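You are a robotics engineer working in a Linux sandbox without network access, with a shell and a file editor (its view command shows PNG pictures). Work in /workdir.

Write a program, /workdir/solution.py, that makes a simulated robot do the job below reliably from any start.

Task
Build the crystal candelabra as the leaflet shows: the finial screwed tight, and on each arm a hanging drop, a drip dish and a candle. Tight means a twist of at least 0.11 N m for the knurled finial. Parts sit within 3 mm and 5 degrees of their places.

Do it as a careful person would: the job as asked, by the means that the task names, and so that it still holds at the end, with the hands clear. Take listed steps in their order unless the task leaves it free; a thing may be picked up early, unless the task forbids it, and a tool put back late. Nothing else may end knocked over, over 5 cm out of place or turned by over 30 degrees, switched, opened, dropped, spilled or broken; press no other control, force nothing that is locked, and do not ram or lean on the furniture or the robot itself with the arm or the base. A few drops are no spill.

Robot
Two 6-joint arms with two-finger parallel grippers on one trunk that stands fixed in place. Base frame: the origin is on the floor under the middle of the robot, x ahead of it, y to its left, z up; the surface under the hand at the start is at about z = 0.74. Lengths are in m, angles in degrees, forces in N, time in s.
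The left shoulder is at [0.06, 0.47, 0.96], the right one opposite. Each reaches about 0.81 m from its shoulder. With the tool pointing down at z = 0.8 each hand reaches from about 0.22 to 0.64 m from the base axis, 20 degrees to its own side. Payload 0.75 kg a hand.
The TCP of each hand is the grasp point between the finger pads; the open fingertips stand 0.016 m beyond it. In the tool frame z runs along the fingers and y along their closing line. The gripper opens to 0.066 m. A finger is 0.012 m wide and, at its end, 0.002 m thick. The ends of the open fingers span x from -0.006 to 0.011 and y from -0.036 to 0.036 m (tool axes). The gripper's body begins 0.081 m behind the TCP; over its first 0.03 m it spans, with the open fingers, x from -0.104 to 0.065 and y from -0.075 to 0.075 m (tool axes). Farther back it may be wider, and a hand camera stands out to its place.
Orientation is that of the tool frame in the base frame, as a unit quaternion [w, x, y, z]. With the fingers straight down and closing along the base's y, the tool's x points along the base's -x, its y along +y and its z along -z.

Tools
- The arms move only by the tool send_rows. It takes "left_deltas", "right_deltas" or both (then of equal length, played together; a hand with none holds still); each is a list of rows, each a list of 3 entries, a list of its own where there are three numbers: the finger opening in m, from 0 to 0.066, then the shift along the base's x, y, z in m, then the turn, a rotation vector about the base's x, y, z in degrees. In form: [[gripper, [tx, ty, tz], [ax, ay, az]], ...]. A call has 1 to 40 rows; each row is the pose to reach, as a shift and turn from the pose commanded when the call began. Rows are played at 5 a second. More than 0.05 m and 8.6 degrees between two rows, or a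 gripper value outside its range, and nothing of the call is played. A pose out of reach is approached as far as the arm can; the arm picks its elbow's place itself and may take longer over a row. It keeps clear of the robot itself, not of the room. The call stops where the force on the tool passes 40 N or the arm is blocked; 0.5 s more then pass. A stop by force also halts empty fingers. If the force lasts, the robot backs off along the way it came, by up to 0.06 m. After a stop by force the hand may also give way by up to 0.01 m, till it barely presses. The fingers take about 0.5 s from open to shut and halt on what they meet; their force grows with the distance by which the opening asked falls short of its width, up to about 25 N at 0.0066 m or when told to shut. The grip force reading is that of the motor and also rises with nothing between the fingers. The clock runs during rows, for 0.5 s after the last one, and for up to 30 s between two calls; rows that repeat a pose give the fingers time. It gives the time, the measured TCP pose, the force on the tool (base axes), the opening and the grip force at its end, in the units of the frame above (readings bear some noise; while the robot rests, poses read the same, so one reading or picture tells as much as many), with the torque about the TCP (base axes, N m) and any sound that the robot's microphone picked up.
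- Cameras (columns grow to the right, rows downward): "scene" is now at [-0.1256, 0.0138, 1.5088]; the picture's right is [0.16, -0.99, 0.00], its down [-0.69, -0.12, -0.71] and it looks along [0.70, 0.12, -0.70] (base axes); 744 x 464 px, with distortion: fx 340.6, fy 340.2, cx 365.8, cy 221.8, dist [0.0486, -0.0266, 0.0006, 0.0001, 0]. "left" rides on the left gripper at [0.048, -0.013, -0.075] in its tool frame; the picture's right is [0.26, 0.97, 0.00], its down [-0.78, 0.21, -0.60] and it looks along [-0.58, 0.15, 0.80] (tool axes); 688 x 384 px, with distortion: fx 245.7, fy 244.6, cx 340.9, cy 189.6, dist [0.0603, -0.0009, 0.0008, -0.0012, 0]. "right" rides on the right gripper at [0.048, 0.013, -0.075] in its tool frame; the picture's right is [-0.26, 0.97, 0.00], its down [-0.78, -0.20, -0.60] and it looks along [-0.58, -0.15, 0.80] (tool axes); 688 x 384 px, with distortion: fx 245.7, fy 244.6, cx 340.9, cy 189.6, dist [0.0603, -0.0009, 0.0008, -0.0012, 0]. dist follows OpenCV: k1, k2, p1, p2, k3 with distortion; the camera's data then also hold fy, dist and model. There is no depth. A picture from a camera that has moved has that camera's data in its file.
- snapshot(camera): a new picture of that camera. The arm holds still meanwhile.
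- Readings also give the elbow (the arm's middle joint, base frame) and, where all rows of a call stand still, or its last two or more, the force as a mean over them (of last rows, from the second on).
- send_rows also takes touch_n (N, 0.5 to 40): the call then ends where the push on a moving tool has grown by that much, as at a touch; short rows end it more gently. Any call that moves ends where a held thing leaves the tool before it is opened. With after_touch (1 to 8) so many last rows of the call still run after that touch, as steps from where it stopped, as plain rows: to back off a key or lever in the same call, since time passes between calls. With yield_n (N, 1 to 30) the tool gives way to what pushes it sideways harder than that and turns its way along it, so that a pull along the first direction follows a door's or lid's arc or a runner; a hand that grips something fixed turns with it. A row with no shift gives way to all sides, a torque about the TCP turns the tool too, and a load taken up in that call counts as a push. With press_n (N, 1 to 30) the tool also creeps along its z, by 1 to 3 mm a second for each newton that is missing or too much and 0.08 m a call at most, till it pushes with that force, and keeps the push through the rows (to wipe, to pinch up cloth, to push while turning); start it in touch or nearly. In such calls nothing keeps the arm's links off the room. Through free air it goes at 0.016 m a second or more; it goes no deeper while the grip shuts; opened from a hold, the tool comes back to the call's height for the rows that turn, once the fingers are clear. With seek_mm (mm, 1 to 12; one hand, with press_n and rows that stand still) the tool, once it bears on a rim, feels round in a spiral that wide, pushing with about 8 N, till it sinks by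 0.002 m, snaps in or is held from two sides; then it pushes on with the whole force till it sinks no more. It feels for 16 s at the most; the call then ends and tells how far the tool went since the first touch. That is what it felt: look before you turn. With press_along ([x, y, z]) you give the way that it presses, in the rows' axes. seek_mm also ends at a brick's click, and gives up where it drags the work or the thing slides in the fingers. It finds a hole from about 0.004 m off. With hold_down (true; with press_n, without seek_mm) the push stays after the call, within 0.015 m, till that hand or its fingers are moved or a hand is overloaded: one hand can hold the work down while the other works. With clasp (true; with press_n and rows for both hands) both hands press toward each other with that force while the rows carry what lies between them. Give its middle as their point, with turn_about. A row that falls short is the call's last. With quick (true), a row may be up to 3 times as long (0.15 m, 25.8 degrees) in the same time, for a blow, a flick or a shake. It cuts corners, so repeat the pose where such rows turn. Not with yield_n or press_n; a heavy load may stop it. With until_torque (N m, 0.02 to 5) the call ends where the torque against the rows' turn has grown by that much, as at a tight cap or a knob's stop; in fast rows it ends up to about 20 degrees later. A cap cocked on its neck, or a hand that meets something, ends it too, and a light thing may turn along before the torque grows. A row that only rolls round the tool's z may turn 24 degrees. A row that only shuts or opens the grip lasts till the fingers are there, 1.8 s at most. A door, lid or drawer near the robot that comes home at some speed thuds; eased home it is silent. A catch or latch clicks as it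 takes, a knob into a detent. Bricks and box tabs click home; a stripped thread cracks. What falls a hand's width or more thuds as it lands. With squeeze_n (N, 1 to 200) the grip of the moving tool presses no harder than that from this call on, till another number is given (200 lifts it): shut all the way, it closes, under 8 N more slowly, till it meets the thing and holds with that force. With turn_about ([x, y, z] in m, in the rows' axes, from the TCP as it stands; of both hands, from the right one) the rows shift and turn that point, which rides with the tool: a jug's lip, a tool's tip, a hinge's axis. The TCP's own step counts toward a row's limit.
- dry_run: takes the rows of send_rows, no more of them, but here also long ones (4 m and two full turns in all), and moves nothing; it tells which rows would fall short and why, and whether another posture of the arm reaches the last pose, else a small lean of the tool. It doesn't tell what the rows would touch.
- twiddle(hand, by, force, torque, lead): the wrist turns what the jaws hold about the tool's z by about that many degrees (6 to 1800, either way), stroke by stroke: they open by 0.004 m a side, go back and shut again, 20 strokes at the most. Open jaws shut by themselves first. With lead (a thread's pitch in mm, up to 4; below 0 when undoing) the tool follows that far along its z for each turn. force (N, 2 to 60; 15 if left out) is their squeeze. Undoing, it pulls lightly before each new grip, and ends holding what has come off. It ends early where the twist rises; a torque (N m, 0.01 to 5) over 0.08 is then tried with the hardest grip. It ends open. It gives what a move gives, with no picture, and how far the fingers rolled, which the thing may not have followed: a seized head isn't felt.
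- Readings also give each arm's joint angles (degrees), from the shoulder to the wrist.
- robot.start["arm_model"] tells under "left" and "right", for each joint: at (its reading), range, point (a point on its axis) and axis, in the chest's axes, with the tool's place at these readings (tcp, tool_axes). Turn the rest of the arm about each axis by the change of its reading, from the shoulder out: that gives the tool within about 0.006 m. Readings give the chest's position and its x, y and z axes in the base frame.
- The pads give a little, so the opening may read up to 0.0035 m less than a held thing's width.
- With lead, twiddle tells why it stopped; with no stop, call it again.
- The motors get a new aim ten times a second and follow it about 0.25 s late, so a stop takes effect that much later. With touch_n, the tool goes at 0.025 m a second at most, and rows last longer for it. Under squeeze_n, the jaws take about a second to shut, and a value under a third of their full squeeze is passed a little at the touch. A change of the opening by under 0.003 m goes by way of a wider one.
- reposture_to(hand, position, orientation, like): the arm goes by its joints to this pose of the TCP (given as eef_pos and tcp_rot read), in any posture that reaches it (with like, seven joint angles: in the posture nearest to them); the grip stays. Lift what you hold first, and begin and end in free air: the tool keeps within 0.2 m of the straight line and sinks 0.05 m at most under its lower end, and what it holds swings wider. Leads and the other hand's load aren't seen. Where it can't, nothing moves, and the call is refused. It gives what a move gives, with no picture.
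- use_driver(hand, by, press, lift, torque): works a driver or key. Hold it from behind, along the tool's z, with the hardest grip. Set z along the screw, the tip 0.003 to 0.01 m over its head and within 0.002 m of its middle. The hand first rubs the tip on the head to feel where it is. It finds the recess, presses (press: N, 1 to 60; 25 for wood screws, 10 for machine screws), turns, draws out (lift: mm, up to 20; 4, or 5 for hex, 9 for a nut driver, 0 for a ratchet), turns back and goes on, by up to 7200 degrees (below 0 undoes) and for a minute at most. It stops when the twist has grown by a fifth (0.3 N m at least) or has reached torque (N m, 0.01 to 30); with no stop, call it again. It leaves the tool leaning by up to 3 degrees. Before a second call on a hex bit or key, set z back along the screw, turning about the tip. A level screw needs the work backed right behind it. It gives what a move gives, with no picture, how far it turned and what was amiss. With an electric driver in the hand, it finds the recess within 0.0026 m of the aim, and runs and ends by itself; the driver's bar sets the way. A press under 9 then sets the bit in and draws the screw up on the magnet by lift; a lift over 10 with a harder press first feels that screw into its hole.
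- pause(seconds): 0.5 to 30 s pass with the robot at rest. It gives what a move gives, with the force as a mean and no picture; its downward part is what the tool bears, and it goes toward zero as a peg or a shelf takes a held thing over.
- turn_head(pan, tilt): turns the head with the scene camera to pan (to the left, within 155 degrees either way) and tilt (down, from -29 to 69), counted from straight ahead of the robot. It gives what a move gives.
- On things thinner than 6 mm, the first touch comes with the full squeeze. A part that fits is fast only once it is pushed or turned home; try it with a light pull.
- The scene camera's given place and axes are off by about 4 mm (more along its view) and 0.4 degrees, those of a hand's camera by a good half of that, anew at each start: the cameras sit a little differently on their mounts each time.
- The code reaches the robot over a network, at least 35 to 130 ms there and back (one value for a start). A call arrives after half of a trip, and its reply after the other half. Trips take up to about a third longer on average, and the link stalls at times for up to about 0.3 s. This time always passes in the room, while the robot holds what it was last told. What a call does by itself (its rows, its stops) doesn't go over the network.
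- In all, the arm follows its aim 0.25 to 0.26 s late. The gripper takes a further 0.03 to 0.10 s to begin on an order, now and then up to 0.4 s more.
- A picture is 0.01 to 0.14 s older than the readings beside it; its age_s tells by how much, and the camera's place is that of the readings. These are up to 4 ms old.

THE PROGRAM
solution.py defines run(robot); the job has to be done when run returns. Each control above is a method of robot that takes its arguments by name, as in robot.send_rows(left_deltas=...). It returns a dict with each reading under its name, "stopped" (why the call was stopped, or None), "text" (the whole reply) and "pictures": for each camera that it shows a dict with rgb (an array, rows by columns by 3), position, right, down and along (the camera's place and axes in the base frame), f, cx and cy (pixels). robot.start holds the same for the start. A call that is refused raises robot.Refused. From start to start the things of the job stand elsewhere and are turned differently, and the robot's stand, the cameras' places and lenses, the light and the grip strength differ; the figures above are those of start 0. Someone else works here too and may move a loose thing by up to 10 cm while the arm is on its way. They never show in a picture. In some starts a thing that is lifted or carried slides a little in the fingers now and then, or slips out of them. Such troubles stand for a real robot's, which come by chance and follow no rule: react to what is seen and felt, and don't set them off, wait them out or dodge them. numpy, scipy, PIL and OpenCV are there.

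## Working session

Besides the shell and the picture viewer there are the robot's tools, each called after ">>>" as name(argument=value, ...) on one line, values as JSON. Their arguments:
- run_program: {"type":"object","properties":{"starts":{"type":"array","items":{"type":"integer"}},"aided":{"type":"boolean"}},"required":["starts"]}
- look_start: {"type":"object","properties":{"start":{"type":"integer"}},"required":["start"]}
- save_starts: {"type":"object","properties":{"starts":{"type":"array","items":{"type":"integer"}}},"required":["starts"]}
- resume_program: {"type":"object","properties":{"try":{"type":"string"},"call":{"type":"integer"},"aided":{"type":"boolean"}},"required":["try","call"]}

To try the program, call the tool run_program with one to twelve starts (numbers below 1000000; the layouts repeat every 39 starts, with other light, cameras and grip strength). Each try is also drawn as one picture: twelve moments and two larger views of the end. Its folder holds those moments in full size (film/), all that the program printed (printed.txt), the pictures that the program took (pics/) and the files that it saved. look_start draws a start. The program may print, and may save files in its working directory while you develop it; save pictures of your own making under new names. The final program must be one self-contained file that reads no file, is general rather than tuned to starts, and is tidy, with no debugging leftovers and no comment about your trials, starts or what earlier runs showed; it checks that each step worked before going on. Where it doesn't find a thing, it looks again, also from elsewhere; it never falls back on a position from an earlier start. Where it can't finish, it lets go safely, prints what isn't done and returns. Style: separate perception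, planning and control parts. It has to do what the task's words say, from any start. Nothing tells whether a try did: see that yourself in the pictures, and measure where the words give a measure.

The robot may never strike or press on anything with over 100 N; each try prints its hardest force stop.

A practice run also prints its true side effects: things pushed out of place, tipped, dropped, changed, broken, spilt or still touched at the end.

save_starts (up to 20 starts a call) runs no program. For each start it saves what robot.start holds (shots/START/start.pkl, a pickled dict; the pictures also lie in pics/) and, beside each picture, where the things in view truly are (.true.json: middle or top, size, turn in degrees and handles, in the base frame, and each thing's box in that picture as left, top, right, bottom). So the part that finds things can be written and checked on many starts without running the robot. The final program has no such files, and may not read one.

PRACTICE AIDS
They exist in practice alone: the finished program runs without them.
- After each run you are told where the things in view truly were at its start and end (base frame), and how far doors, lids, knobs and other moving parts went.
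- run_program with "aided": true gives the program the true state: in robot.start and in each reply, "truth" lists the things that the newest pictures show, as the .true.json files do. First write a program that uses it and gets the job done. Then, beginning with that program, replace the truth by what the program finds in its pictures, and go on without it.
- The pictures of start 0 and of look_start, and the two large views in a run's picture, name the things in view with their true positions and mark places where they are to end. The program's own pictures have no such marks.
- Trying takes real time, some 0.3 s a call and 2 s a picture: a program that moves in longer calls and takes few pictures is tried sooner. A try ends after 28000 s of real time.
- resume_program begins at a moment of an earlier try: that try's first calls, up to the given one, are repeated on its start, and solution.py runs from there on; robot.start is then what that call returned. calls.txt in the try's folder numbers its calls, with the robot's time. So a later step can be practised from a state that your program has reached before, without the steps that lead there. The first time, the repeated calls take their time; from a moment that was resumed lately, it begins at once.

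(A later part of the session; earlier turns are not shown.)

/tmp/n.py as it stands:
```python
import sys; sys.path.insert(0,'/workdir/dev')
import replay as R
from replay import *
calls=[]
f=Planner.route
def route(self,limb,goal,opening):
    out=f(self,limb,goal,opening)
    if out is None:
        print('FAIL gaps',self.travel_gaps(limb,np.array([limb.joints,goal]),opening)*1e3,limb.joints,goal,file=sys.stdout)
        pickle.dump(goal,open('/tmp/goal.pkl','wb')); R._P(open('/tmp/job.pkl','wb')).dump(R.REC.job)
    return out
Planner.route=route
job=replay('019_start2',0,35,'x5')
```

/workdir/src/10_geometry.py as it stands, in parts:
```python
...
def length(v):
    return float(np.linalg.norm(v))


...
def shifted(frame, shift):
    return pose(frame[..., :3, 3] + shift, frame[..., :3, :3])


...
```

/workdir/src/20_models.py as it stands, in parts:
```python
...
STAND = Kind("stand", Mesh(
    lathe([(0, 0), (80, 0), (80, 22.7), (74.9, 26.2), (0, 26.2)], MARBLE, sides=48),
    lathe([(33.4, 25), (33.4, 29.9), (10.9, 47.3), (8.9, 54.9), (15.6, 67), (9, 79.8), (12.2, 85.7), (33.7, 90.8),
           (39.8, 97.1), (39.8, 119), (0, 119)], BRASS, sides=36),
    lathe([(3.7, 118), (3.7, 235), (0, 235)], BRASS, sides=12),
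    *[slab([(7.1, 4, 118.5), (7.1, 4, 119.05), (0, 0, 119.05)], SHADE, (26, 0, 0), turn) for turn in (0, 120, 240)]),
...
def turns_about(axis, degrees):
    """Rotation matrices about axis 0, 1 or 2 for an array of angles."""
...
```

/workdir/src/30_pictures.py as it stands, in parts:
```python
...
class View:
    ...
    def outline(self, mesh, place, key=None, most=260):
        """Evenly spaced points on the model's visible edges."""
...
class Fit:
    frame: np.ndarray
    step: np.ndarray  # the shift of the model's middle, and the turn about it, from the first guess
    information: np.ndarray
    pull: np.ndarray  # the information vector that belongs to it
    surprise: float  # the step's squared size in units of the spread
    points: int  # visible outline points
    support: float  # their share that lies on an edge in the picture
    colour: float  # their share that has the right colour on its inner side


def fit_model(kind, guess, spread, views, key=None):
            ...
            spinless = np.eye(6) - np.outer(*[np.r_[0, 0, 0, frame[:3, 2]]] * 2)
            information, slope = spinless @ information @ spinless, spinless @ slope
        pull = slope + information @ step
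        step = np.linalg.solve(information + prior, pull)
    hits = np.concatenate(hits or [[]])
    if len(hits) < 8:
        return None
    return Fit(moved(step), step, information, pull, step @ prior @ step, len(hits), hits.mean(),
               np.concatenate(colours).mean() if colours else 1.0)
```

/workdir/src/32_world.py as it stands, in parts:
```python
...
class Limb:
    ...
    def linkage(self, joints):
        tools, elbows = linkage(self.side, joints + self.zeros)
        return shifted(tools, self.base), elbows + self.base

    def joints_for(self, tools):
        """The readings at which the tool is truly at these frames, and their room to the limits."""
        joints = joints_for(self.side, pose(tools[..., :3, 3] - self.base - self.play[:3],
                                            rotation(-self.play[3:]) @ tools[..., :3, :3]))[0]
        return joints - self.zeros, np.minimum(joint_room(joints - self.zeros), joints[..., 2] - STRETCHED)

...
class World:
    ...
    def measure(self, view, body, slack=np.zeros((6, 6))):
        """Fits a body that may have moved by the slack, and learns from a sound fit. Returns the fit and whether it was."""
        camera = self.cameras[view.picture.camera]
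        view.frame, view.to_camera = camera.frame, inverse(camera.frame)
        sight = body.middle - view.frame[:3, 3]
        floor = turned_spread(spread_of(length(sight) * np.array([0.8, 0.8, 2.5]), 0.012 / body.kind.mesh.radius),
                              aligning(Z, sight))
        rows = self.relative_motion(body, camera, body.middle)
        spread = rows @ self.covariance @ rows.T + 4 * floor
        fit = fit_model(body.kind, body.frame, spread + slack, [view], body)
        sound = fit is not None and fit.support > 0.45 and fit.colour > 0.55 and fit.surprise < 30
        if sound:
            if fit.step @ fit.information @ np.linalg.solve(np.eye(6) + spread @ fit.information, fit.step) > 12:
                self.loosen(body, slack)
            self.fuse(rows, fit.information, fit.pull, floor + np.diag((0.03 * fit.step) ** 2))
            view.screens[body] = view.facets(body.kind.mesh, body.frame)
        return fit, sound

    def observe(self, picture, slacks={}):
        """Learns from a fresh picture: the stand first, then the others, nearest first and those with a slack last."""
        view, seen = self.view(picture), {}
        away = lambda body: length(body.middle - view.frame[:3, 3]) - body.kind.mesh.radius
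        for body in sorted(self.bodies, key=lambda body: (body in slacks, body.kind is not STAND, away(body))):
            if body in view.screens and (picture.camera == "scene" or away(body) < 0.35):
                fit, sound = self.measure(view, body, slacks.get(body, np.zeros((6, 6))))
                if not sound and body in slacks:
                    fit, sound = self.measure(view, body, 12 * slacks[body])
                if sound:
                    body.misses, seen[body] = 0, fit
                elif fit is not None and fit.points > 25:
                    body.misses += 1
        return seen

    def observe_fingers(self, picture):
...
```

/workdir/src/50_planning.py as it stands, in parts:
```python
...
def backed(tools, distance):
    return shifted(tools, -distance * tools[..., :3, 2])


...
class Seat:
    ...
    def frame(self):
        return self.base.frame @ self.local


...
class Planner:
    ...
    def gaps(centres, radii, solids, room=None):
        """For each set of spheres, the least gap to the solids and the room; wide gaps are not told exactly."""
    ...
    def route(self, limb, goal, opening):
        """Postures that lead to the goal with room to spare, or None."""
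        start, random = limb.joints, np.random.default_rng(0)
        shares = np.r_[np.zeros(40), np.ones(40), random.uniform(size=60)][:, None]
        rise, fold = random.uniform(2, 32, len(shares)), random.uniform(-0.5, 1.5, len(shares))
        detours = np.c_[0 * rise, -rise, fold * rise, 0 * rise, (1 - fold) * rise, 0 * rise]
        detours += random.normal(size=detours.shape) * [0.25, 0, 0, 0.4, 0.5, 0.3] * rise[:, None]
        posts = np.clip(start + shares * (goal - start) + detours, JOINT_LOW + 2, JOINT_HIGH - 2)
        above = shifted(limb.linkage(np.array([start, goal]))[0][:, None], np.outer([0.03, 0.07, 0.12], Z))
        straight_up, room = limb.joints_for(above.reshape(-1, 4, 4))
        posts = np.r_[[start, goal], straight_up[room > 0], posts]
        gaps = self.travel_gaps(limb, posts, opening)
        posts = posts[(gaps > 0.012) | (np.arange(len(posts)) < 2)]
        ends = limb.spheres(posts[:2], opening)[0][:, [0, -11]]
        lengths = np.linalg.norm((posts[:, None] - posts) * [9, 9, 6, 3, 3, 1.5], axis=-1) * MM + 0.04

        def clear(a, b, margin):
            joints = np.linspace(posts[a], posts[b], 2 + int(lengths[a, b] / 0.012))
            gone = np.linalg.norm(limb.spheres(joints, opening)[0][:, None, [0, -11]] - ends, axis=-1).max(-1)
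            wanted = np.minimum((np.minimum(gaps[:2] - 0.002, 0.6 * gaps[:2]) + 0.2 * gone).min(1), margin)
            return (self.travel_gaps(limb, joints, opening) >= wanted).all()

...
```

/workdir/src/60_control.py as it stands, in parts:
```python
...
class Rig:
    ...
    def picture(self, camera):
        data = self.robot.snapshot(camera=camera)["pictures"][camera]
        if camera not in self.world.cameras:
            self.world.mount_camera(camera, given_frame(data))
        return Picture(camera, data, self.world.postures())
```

View /tmp/a.png

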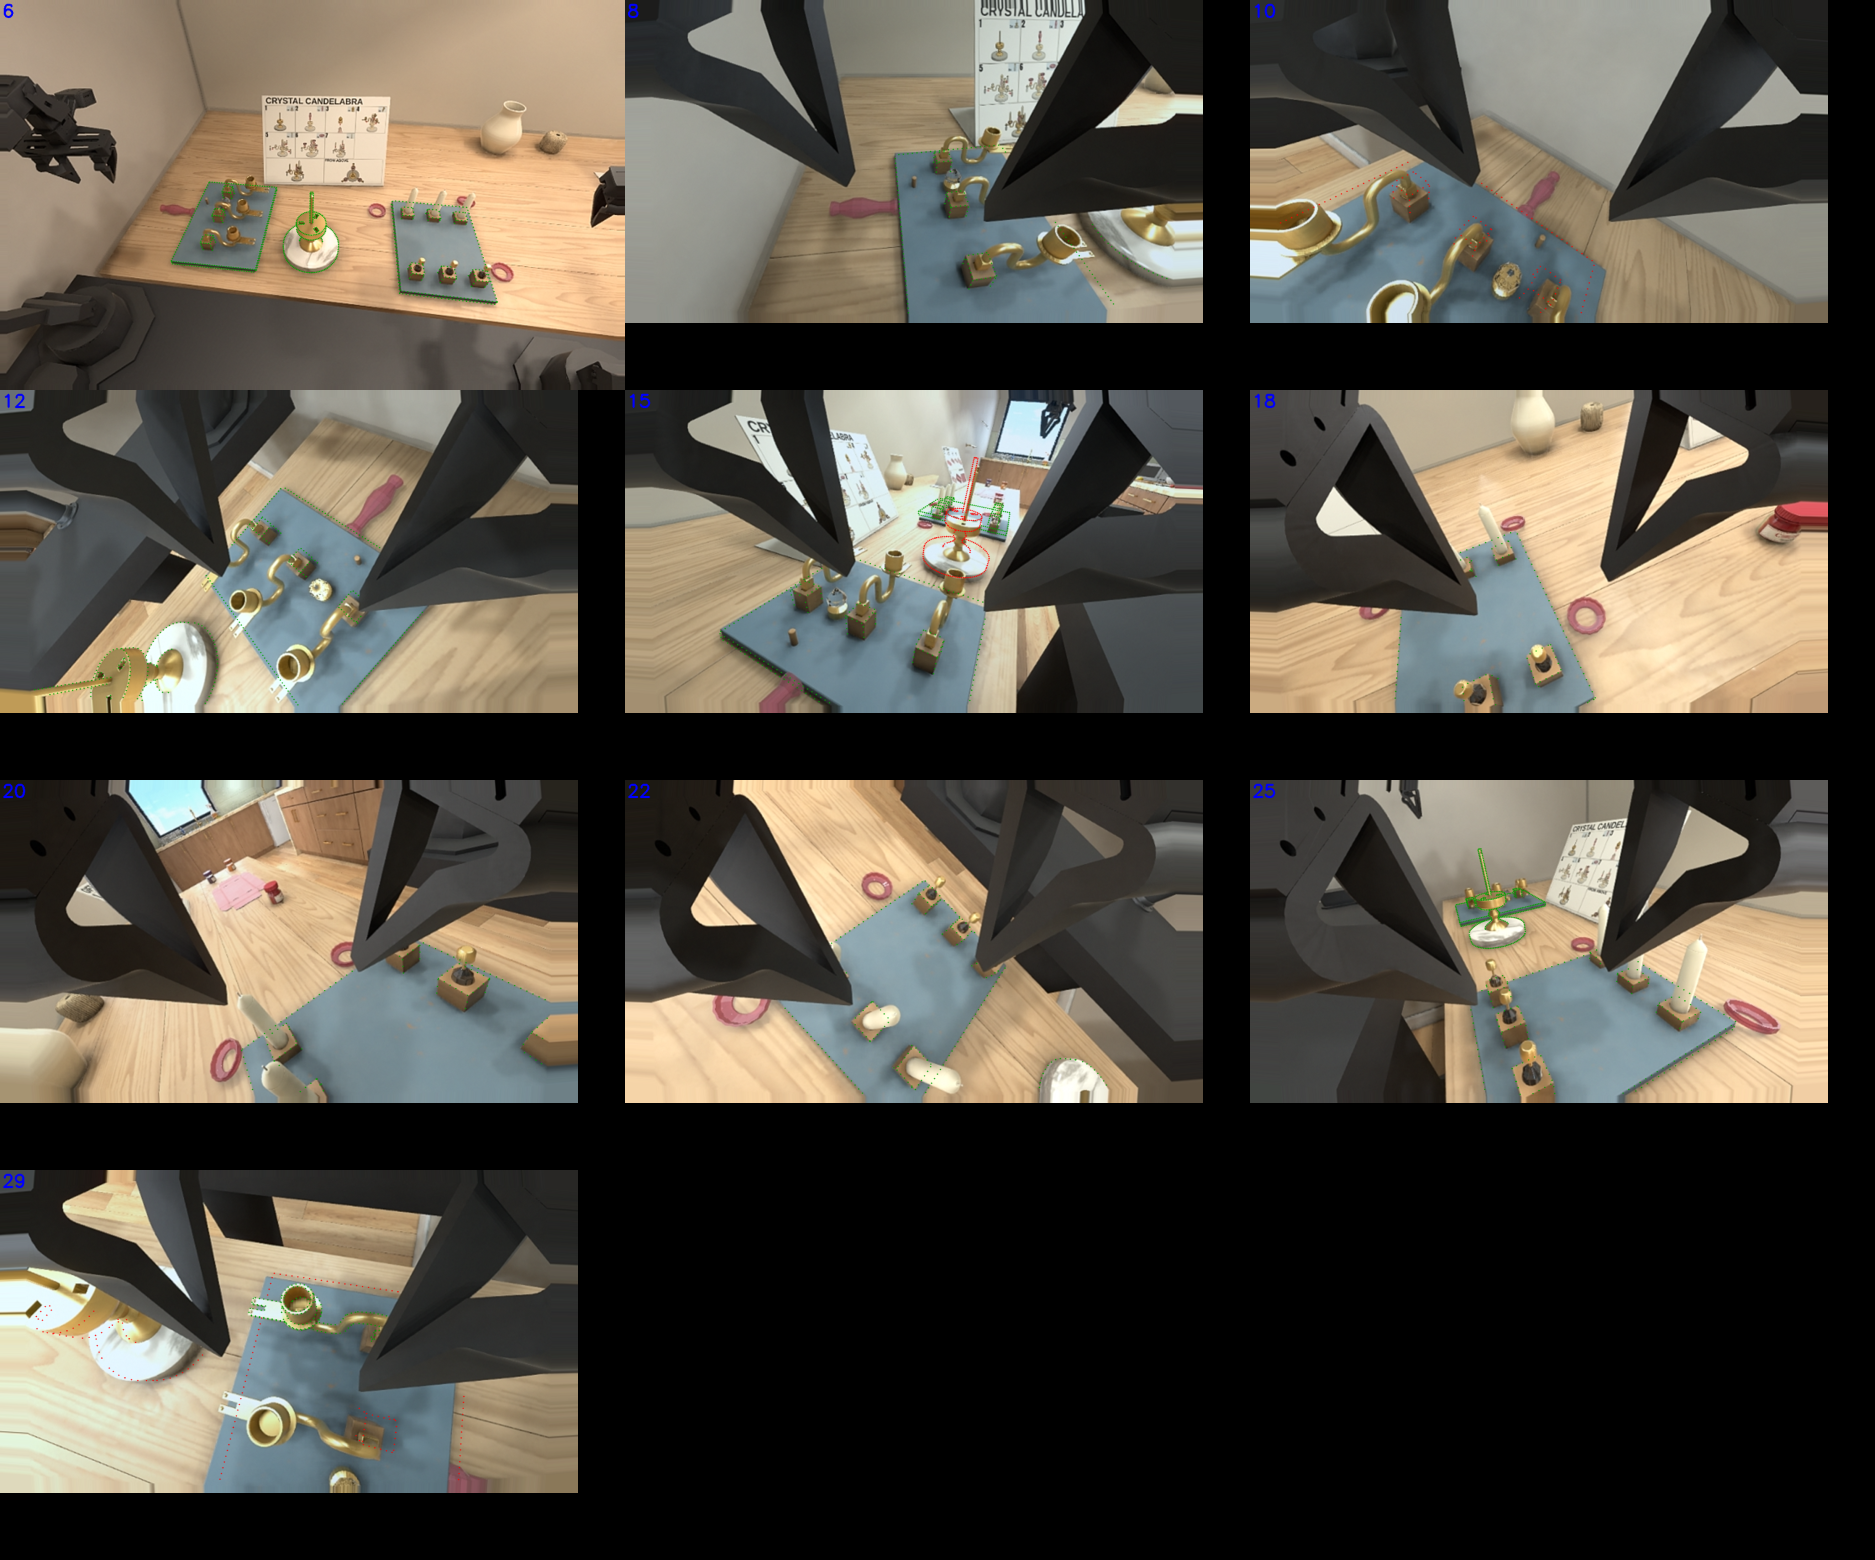

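```bash
cd /workdir && python - <<'EOF'
p='src/50_planning.py'; s=open(p).read()
s=s.replace('''        above = shifted(limb.linkage(np.array([start, goal]))[0][:, None], np.outer([0.03, 0.07, 0.12], Z))
        straight_up, room = limb.joints_for(above.reshape(-1, 4, 4))
        posts = np.r_[[start, goal], straight_up[room > 0], posts]
''','''        tools = limb.linkage(np.array([start, goal]))[0][:, None]
        ways = np.r_[[Z], turns_about(2, np.arange(0, 360, 45)) @ (0.9, 0, 0.45)]
        exits = [exit for far in (0.025, 0.06, 0.12) for exit in (shifted(tools, far * ways), backed(tools, far))]
        exits, room = limb.joints_for(np.concatenate(exits, 1).reshape(-1, 4, 4))
        posts = np.r_[[start, goal], exits[room > 0], posts]
''')
s=s.replace("0.6 * gaps[:2]) + 0.2 * gone)","0.6 * gaps[:2]) + 0.15 * gone)")
open(p,'w').write(s)
p='src/30_pictures.py'; s=open(p).read()
s=s.replace('''    colour: float  # their share that has the right colour on its inner side
''','''    colour: float  # their share that has the right colour on its inner side
    doubt: float  # how many pixels wide the search was
''')
s=s.replace("np.concatenate(colours).mean() if colours else 1.0)","np.concatenate(colours).mean() if colours else 1.0, doubt)")
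open(p,'w').write(s)
p='src/32_world.py'; s=open(p).read()
s=s.replace('''        sound = fit is not None and fit.support > 0.45 and fit.colour > 0.55 and fit.surprise < 30
''','''        sound = (fit is not None and fit.support > 0.45 and fit.colour > 0.55 and fit.surprise < 30
                 and fit.points * fit.support > min(4 * fit.doubt, 40))
''')
s=s.replace('''        """Learns from a fresh picture: the stand first, then the others, nearest first and those with a slack last."""
        view, seen = self.view(picture), {}
        away = lambda body: length(body.middle - view.frame[:3, 3]) - body.kind.mesh.radius
        for body in sorted(self.bodies, key=lambda body: (body in slacks, body.kind is not STAND, away(body))):
            if body in view.screens and (picture.camera == "scene" or away(body) < 0.35):
                fit, sound = self.measure(view, body, slacks.get(body, np.zeros((6, 6))))
                if not sound and body in slacks:
                    fit, sound = self.measure(view, body, 12 * slacks[body])
                if sound:
                    body.misses, seen[body] = 0, fit
                elif fit is not None and fit.points > 25:
                    body.misses += 1
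        return seen
''','''        """Learns from a fresh picture: from the things that show most first, and from those with a slack last."""
        view, seen = self.view(picture), {}
        shown = {body: len(view.outline(body.kind.mesh, body.frame, body, 1)) for body in self.bodies if body in view.screens
                 and (picture.camera == "scene" or length(body.middle - view.frame[:3, 3]) - body.kind.mesh.radius < 0.35)}
        for body in sorted(shown, key=lambda body: (body in slacks, -shown[body])):
            fit, sound = self.measure(view, body, slacks.get(body, np.zeros((6, 6))))
            if not sound and body in slacks:
                fit, sound = self.measure(view, body, 12 * slacks[body])
            if sound:
                body.misses, seen[body] = 0, fit
            elif fit is not None and fit.points > 25 and fit.support * fit.colour < 0.5:
                body.misses += 1
        return seen
''')
open(p,'w').write(s)
EOF
python /tmp/n.py | tail -3; for r in 019_start34 019_start13 019_start19; do python dev/replay.py $r 0 25 | cut -c1-150; done; cat dev/t3.py
```

```text
[35] <left c2.5 w14 lean45 tool45 at[0.35, 0.185, 0.879]> closing [ 0.  1. -0.]
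FAIL gaps [19.2  4.4] [ -22.4   31.9   93.7   38.6   74.6 -130. ] [  26.7   26.6   92.6   37.8   86.9 -131.7]
[35] SETBACK no arm finds a free way there
[6]   look scene CB8:92(8.8,0) AB9:91(4.8,0) stan10:93
[6] > hunt  cpu3
[8]   look left AB9:90(4.5,2)
[10]   look left AB9:72(3.6,0)
[12]   look left AB9:91(1.9,0) stan10:86
[15]   look left AB9:83(1.1,0)
[18]   look right CB8:93(5.0,3)
[20]   look right CB8:86(4.1,1)
[22]   look right CB8:88(2.2,0) stan10:100(1.7,0)
[25]   look right CB8:81
[25]   found arm11 [0.346, 0.286, 0.806] tilt3 s0.85 c0.87 n628
[25]   found arm12 [0.446, 0.288, 0.806] tilt3 s0.82 c0.82 n531
[25]   found arm13 [0.546, 0.289, 0.805] tilt3 s0.88 c0.87 n686
[25]   found drop14 [0.322, -0.227, 0.794] tilt0 s0.80 c0.83 n65
[25]   found drop15 [0.324, -0.307, 0.794] tilt1 s0.89 c0.88 n164
[25]   found drop16 [0.323, -0.388, 0.794] tilt1 s0.93 c0.92 n123
[25]   found cand17 [0.533, -0.228, 0.815] tilt0 s0.91 c1.00 n172
[25]   found cand18 [0.533, -0.308, 0.814] tilt0 s0.92 c1.00 n168
[25]   found cand19 [0.532, -0.388, 0.815] tilt0 s0.92 c1.00 n268
[25]   found colu20 [0.464, 0.5, 0.757] tilt87 s0.94 c0.99 n359
[25]   found dish21 [0.616, -0.43, 0.752] tilt16 s0.92 c0.98 n608
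[25]   found dish22 [0.548, -0.137, 0.746] tilt1 s0.91 c0.91 n235
[25]   found dish23 [0.365, -0.468, 0.748] tilt1 s0.77 c0.91 n588
[25]   found fini24 [0.496, 0.348, 0.78] tilt1 s0.76 c0.91 n91
[25] stand at [384.0, 61.0] goal None
[25] > take ['colu20']  cpu18
[6]   look scene CB8:91(12.4,0) AB9:77(12.1,0) stan10:96(2.2,1)
[6] > hunt  cpu3
[8]   look left AB9:93(12.4,2)
[10]   look left AB9:87(2.6,1)
[12]   look left AB9:88(1.9,0) stan10:89
[15]   look left AB9:78(3.0,0)
[18]   look right CB8:91(18.7,5)
[20]   look right CB8:88(8.0,1)
[22]   look right CB8:85(2.0,0) stan10:100(1.5,0)
[25]   look right CB8:84(1.4,0)
[25]   found arm11 [0.338, 0.326, 0.806] tilt3 s0.86 c0.88 n642
[25]   found arm12 [0.438, 0.322, 0.806] tilt3 s0.87 c0.85 n746
[25]   found arm13 [0.538, 0.319, 0.806] tilt3 s0.83 c0.89 n677
[25]   found drop14 [0.321, -0.223, 0.794] tilt1 s0.91 c0.85 n47
[25]   found drop15 [0.322, -0.302, 0.794] tilt1 s0.94 c0.94 n139
[25]   found drop16 [0.322, -0.383, 0.794] tilt1 s0.96 c0.92 n124
[25]   found cand17 [0.532, -0.224, 0.815] tilt0 s0.93 c1.00 n165
[25]   found cand18 [0.531, -0.303, 0.814] tilt0 s0.95 c1.00 n173
[25]   found cand19 [0.531, -0.384, 0.815] tilt0 s0.91 c1.00 n278
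[25]   found colu20 [0.444, 0.438, 0.807] tilt0 s0.84 c0.99 n487
[25]   found dish21 [0.376, -0.476, 0.748] tilt1 s0.83 c0.90 n585
[25]   found dish22 [0.32, -0.115, 0.747] tilt0 s0.87 c0.92 n349
[25]   found dish23 [0.533, -0.145, 0.747] tilt1 s0.87 c0.91 n255
[25]   found fini24 [0.373, 0.519, 0.767] tilt3 s0.82 c0.88 n65
[25] stand at [393.4, 49.1] goal [378.4, 109.1]
[25] > slide_stand stan10  cpu20
[6]   look scene CB8:91(12.4,0) AB9:88(6.8,0) stan10:91(1.7,1)
[6] > hunt  cpu2
[8]   look left AB9:88(6.6,4)
[10]   look left AB9:72(4.5,1)
[12]   look left AB9:87(1.5,0)
[15]   look left AB9:78
[18]   look right CB8:93(14.0,3) stan10:100(1.5,0)
[21]   look right CB8:84(6.9,1)
[23]   look right CB8:87(1.6,0) stan10:98(2.1,1)
[25]   look right CB8:82(1.1,0)
[25]   found arm11 [0.29, 0.318, 0.805] tilt3 s0.78 c0.91 n547
[25]   found arm12 [0.39, 0.327, 0.806] tilt3 s0.80 c0.83 n561
[25]   found arm13 [0.49, 0.336, 0.806] tilt3 s0.79 c0.82 n370
[25]   found drop14 [0.276, -0.214, 0.795] tilt1 s0.63 c0.74 n108
[25]   found drop15 [0.278, -0.293, 0.794] tilt1 s0.72 c0.76 n131
[25]   found drop16 [0.278, -0.374, 0.794] tilt2 s0.84 c0.85 n124
[25]   found cand17 [0.487, -0.212, 0.815] tilt0 s0.90 c1.00 n163
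[25]   found cand18 [0.488, -0.293, 0.815] tilt0 s0.94 c1.00 n194
[25]   found cand19 [0.488, -0.372, 0.815] tilt0 s0.91 c1.00 n288
[25]   found colu20 [0.429, 0.51, 0.793] tilt0 s0.79 c1.00 n368
[25]   found dish21 [0.579, -0.337, 0.748] tilt2 s0.87 c0.86 n251
[25]   found dish22 [0.299, -0.461, 0.749] tilt2 s0.71 c0.90 n687
[25]   found dish23 [0.528, -0.098, 0.747] tilt1 s0.74 c0.91 n425
[25]   found fini24 [0.25, 0.457, 0.78] tilt1 s0.92 c0.90 n50
[25] stand at [357.0, -29.0] goal None
[25] > take ['colu20']  cpu16
from lib import *
from t1 import overlay
def replay_survey(d,verbose=False):
    C=load_calls(d); st=C[0][2]; w=World({s:posture_reading(st,s) for s in SIDES}); mounts={}; pics=[]
    for side in SIDES:
        mounts[side]=inverse(tool_reading(st,side))@given_frame(st['pictures'][side]); w.mount_camera(side,mounts[side])
        w.observe_fingers(Picture(side,st['pictures'][side],w.postures()))
    for i,(n,k,o) in enumerate(C[1:],1):
        if n!='snapshot': w.set_postures({s:posture_reading(o,s) for s in SIDES}); continue
        c=k['camera']; data=call_picture(d,i,c,o['pictures'][c])
        if c=='scene': w.mount_camera(c,given_frame(data))
        else: w.set_postures({c:(joints_for(c,given_frame(data)@inverse(mounts[c]))[0],w.limbs[c].opening)})
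        p=Picture(c,data,w.postures()); pics.append(p)
        if c=='scene':
            v=w.view(p)
            for kind,f in find_boards(v): w.add(kind,f,spread_of([8,8,0.3],[0.1,0.1,2]))
            S=w.add(STAND,find_stand(v),spread_of([8,8,0.3],[0.1,0.1,5])); S.local=S.local@pose(turn=about(Z,socket_turn([v],S)[0]))
        seen=w.observe(p)
        t,dk=socket_turn([w.view(p)],S)
        if verbose: print(c,' '.join('%s %d/%d'%(b.kind.name[:7],f.support*100,f.surprise) for b,f in seen.items()),'MISS',[b.kind.name for b in w.bodies if b.misses],'turn',t,round(dk,2))
    return w,pics
def compare(w,s):
    T=[t for t in all_truth(s%39) if t['name'] in NAMES]; out=[]; off=(w.all(STAND)[0].frame[:3,3]-[t for t in T if 'stand' in t['name']][0]['centre'])*[1,1,0]
    for t in T:
        k=NAMES[t['name']]; c=np.array(t['centre'])+off; bs=w.all(k)
        if not bs: out.append('NO '+k.name); continue
        mid=lambda b:apply(b.frame,{CANDLE:[0,0,0.061],ARM_BOARD:[0,0,.024],CANDLE_BOARD:[0,0,.024]}.get(k,k.mesh.middle))
        b=min(bs,key=lambda b:length(mid(b)-c)); e=length(mid(b)-c)*1e3; tilt=angle_between(b.frame[:3,2],Z)
        out+=['%s%.0f/%.0f'%(k.name[:3],e,tilt-t['tilt'])]*bool(e>5 or abs(tilt-t['tilt'])>5)
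    return ' '.join(sorted(out))
if __name__=='__main__':
    ims=[]
    for s in map(int,sys.argv[1:]):
        w,pics=replay_survey(f'012_start{s}'); t0=time.time()
        se=Search(w,pics); 
        if len(sys.argv)<4:
            v0=se.verdict
            def vv(kind,g,sp):
                m,f=v0(kind,g,sp)
                if f: print('  ',kind.name,apply(f.frame,kind.mesh.middle).round(3),int(angle_between(f.frame[:3,2],Z)),'m%.2f s%.2f c%.2f n%d'%(m,f.support,f.colour,f.points))
                return m,f
            se.verdict=vv
        se.run()
        print(s,'%.1fs'%(time.time()-t0),compare(w,s),'| yaw err %.1f'%wrapped(heading(w.all(STAND)[0].frame[:3,0])-[t for t in all_truth(s) if 'stand' in t['name']][0]['yaw']+30,120))
        ims+=[overlay(w.view(p),w.bodies) for p in pics]
    if len(ims)<10: mont(ims,3,scale=0.45)
```

```bash
cd /workdir; ls; wc -l src/*
```

```text
dev
pics
runs
shots
solution.py
src
start0
    17 src/00_head.py
   151 src/10_geometry.py
   305 src/20_models.py
   295 src/30_pictures.py
   293 src/32_world.py
   192 src/40_finding.py
   379 src/50_planning.py
   176 src/60_control.py
   363 src/70_skills.py
    98 src/80_job.py
  2269 total
```

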